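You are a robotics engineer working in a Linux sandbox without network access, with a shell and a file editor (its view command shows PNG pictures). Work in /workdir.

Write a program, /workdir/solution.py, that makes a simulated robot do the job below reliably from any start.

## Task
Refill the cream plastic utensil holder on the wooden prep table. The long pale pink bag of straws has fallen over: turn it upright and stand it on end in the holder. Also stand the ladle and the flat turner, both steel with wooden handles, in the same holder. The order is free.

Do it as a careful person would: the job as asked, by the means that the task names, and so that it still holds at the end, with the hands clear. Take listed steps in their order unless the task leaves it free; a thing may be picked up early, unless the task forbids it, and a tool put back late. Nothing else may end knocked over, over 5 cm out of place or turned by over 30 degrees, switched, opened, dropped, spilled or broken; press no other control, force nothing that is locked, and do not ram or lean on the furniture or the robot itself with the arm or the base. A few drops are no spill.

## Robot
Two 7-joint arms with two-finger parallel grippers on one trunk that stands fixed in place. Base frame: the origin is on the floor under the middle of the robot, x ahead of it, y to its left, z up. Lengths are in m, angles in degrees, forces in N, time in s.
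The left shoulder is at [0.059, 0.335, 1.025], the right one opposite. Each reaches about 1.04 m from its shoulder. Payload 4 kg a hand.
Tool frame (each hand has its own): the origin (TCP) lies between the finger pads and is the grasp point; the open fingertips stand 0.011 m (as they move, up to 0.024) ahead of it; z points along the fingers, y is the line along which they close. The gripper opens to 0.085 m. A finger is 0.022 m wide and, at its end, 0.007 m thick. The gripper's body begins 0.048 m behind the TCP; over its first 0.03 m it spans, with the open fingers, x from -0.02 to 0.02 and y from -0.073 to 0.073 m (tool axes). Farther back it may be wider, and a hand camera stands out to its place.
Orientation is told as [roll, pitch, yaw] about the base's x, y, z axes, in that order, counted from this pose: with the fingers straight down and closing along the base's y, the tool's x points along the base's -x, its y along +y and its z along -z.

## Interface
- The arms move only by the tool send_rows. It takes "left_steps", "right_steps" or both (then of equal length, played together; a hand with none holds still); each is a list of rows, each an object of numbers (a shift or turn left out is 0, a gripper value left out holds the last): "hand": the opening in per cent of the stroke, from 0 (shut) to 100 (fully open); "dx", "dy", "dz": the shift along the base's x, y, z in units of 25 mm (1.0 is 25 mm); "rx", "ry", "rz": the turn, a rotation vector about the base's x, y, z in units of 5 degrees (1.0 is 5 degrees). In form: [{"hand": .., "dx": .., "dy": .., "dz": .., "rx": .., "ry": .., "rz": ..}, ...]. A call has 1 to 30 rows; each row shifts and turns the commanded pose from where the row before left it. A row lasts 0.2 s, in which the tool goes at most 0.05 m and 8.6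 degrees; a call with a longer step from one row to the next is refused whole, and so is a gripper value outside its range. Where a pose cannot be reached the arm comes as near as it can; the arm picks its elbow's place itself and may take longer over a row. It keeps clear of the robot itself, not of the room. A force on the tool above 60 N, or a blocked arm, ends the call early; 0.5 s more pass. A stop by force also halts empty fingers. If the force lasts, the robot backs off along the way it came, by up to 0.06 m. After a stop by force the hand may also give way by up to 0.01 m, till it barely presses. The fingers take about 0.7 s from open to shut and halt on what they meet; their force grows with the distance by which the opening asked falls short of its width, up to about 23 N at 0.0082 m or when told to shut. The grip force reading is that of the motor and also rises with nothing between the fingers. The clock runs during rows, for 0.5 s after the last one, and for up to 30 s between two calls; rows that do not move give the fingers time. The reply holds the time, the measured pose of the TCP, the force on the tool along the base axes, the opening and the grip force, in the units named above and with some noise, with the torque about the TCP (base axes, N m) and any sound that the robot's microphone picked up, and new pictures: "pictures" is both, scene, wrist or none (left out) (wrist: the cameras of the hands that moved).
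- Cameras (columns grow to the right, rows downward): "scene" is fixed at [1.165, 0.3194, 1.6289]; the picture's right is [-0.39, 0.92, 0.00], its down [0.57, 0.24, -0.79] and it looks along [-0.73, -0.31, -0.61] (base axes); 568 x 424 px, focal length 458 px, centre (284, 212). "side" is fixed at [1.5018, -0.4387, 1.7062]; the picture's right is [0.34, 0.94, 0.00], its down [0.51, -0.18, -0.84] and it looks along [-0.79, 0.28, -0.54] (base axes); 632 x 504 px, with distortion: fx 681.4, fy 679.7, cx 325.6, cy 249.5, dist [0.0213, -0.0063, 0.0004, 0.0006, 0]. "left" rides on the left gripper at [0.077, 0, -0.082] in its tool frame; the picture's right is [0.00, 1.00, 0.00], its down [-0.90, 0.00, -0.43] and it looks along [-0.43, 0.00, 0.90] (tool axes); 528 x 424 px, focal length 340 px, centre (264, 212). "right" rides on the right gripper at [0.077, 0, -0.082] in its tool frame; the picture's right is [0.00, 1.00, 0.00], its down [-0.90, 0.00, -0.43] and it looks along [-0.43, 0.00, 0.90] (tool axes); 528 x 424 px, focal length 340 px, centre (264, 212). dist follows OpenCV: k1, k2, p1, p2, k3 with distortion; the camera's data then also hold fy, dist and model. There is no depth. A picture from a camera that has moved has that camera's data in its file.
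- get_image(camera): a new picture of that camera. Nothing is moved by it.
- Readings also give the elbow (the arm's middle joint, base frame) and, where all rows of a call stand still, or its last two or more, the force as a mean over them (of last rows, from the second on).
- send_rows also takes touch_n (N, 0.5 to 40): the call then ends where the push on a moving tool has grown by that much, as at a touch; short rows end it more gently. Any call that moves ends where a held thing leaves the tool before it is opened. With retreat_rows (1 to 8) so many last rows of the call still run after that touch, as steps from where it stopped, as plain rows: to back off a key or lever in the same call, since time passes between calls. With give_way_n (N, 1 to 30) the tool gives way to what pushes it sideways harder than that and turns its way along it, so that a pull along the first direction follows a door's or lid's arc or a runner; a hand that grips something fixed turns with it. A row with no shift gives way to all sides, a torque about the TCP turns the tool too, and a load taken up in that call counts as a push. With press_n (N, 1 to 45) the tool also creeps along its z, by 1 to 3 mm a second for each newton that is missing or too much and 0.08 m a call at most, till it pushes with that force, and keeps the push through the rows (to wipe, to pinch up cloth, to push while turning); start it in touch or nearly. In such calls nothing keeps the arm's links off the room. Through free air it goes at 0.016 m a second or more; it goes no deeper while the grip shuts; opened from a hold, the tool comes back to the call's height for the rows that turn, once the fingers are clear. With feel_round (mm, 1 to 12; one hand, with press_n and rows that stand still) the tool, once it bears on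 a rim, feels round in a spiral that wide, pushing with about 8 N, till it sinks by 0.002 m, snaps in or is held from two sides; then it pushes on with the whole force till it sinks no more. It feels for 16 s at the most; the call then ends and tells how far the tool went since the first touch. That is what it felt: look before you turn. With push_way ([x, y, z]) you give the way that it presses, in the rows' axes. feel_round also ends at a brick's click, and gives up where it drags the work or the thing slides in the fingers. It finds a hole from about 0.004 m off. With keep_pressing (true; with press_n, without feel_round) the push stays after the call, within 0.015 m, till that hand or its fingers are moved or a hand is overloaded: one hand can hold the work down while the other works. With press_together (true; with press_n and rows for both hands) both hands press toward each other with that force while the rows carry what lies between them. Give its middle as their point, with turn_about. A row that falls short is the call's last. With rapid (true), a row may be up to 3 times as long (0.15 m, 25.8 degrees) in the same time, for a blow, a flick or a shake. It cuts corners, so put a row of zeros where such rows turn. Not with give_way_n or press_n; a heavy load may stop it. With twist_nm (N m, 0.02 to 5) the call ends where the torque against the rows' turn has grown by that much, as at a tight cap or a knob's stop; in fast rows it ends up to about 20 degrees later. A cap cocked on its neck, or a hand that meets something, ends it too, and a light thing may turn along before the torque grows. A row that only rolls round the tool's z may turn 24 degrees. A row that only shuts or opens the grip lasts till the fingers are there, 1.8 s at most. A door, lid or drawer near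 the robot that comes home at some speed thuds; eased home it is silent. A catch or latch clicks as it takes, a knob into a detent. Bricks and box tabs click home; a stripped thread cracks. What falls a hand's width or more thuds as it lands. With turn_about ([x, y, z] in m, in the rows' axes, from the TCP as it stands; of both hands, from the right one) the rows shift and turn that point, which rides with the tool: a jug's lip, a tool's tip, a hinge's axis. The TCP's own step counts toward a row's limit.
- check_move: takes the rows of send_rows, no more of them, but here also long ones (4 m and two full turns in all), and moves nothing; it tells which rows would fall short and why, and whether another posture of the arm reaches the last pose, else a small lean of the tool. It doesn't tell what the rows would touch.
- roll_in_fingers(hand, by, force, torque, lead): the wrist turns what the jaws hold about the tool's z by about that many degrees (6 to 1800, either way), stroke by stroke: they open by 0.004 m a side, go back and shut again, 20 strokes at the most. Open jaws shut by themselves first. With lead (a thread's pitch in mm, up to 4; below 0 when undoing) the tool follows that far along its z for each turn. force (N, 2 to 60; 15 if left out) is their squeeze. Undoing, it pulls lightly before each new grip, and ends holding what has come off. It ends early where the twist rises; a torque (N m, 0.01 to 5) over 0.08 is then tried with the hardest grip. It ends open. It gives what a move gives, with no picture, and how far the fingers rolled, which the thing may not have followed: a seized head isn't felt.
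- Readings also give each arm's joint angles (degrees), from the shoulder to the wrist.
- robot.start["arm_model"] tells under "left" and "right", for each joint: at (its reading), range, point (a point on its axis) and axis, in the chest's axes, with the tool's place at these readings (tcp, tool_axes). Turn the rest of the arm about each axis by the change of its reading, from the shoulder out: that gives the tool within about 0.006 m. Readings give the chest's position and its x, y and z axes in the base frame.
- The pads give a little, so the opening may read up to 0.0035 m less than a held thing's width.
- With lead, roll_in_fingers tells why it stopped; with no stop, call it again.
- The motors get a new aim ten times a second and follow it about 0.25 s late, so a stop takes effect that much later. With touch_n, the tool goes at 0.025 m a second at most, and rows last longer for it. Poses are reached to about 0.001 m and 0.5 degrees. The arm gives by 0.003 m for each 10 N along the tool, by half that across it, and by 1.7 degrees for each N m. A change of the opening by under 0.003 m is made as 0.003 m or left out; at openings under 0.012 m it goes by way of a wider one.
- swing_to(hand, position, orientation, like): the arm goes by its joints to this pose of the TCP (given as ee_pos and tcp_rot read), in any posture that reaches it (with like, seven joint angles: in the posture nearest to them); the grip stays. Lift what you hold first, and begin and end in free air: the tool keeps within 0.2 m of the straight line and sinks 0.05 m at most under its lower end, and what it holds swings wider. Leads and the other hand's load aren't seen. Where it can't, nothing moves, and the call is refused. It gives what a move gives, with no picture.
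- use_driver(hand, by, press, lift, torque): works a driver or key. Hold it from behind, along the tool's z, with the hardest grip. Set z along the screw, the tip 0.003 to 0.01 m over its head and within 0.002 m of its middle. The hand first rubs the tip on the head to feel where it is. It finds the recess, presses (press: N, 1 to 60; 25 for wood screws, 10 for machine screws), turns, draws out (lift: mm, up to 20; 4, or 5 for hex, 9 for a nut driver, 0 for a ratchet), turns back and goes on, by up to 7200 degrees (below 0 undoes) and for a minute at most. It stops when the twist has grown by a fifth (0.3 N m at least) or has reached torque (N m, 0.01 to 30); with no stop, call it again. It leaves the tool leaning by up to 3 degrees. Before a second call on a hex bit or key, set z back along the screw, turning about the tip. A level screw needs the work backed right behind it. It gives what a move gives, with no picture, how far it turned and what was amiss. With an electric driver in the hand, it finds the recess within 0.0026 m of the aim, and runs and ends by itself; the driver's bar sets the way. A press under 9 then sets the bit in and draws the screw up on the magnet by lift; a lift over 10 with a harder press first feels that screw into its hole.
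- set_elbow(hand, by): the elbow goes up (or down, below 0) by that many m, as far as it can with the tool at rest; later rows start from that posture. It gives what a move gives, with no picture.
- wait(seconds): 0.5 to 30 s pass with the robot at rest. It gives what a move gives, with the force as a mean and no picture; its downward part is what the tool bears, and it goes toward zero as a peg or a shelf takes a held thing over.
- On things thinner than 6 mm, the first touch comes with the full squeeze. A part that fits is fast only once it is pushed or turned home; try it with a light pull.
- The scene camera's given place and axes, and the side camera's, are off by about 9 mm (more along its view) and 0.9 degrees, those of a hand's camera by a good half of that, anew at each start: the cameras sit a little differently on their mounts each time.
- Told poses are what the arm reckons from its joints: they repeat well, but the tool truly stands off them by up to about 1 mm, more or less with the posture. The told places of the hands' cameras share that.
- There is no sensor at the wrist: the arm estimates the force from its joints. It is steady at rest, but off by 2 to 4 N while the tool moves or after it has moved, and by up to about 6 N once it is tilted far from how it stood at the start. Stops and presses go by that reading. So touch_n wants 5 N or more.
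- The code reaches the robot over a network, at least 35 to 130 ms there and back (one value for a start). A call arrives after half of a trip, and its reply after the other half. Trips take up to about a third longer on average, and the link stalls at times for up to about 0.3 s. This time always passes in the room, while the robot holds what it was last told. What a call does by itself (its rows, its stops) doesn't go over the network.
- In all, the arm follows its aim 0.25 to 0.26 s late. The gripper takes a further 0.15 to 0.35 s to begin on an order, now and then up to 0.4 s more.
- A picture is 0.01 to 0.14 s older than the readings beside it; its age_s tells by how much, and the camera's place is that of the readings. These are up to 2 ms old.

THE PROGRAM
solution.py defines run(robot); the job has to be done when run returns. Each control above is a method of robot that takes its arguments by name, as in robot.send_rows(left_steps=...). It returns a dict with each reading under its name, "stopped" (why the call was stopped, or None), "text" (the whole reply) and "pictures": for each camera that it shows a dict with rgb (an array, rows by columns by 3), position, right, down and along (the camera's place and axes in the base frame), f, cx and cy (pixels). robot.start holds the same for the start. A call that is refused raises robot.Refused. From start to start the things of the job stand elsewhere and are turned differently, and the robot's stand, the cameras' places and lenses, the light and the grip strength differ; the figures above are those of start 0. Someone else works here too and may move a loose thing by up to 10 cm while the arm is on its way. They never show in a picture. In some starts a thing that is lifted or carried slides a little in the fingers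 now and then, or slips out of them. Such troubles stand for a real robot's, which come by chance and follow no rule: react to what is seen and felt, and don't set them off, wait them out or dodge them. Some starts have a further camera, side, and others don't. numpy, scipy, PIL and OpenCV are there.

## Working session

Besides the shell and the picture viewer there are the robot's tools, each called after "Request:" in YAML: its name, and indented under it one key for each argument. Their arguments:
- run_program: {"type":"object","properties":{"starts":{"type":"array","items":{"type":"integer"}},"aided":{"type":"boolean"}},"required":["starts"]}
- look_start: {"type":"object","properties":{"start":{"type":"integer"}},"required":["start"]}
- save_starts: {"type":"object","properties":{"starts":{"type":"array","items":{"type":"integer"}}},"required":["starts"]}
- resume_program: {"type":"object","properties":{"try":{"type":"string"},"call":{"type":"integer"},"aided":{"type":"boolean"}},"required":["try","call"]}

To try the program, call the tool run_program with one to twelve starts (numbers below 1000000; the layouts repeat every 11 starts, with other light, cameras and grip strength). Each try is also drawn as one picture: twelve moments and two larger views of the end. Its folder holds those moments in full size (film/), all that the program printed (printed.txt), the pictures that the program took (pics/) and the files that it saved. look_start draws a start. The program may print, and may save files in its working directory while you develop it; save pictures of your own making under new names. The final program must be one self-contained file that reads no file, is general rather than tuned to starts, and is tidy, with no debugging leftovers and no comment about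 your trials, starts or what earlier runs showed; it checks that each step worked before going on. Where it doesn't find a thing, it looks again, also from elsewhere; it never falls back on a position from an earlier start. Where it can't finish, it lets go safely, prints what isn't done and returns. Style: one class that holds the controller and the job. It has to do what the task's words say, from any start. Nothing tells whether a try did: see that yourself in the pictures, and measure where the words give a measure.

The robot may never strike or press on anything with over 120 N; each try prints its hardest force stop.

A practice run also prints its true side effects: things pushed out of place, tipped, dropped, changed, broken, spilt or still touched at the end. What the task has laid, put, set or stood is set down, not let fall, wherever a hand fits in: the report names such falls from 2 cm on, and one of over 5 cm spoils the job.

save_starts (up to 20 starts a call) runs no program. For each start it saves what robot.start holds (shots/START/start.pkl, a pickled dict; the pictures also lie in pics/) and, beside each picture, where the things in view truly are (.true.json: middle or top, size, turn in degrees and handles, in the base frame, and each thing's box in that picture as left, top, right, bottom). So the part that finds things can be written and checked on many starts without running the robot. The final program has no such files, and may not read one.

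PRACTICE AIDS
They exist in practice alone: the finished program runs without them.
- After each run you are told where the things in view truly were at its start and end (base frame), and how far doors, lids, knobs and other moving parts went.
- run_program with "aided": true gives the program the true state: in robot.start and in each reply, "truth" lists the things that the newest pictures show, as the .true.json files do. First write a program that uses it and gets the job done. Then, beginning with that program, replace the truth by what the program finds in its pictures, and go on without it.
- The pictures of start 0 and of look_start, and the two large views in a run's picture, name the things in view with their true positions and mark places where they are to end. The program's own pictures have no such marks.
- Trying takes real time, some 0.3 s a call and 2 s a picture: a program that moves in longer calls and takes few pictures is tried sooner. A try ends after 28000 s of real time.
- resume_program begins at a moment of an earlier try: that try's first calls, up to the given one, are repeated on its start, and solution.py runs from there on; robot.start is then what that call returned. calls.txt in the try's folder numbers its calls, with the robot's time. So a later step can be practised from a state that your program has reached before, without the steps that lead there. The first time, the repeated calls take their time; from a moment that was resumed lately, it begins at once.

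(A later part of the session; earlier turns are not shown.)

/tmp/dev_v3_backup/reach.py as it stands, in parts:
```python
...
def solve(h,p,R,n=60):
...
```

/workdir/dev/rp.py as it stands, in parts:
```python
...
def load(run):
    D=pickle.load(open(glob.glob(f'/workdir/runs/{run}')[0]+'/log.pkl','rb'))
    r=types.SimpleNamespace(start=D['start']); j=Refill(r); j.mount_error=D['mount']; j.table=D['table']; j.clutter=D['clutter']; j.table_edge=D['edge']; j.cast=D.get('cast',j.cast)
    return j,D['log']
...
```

View /workdir/dev/m.png

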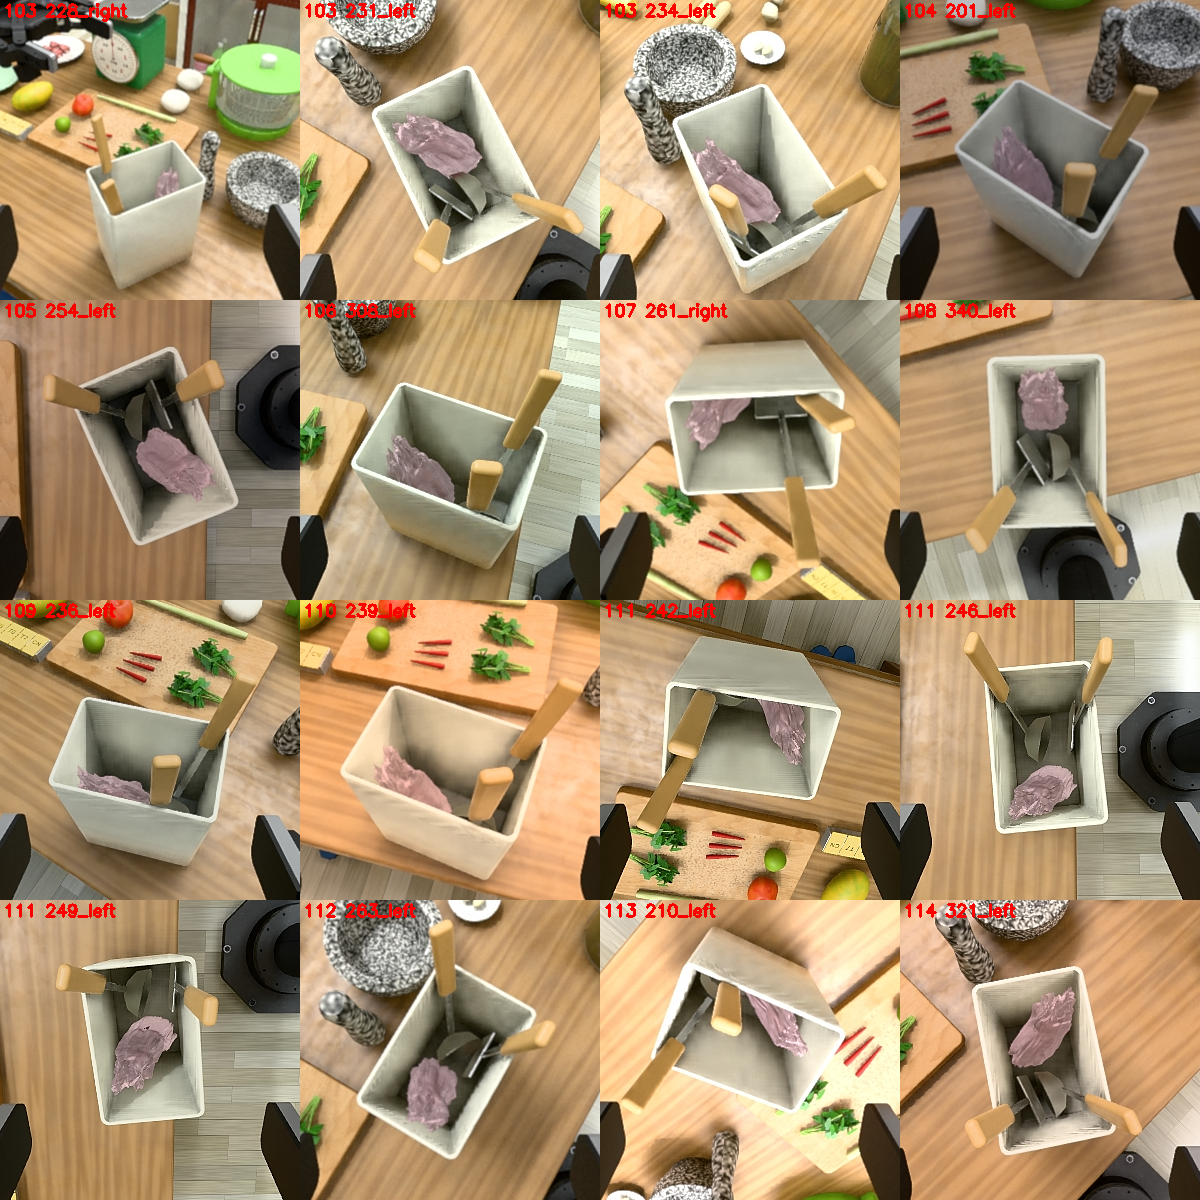

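```bash
cd /workdir/dev; python3 - <<'E'
import json,numpy as np
def ray(s,n,u,v):
    p=json.load(open(f'/workdir/runs/043_start{s}/pics/{n}_left.json'))
    d=np.array(p['along'])+np.array(p['right'])*(u+114-p['cx'])/p['f']+np.array(p['down'])*(v+62-p['cy'])/p['f']
    return np.array(p['position']),d/np.linalg.norm(d)
def tri(R):
    A=sum(np.eye(3)-np.outer(d,d) for o,d in R); b=sum((np.eye(3)-np.outer(d,d))@o for o,d in R); return np.linalg.solve(A,b)
def onz(r,z): o,d=r; return o+d*(z-o[2])/d[2]
top=tri([ray(111,246,122,208),ray(111,249,125,185),ray(111,242,195,155)])
foot=np.mean([onz(ray(111,246,158,178),0.795),onz(ray(111,249,160,128),0.795)],0)
v=top-foot; print(top.round(3),foot.round(3),'length',np.linalg.norm(v).round(3),'lean',np.degrees(np.arccos(v[2]/np.linalg.norm(v))).round(0))
E
cmp /workdir/solution.py /workdir/runs/043_start114/solution.py && echo "solution.py is the file that was run"
```

```text
[0.523 0.136 0.923] [0.483 0.1   0.795] length 0.139 lean 23.0
solution.py is the file that was run
```

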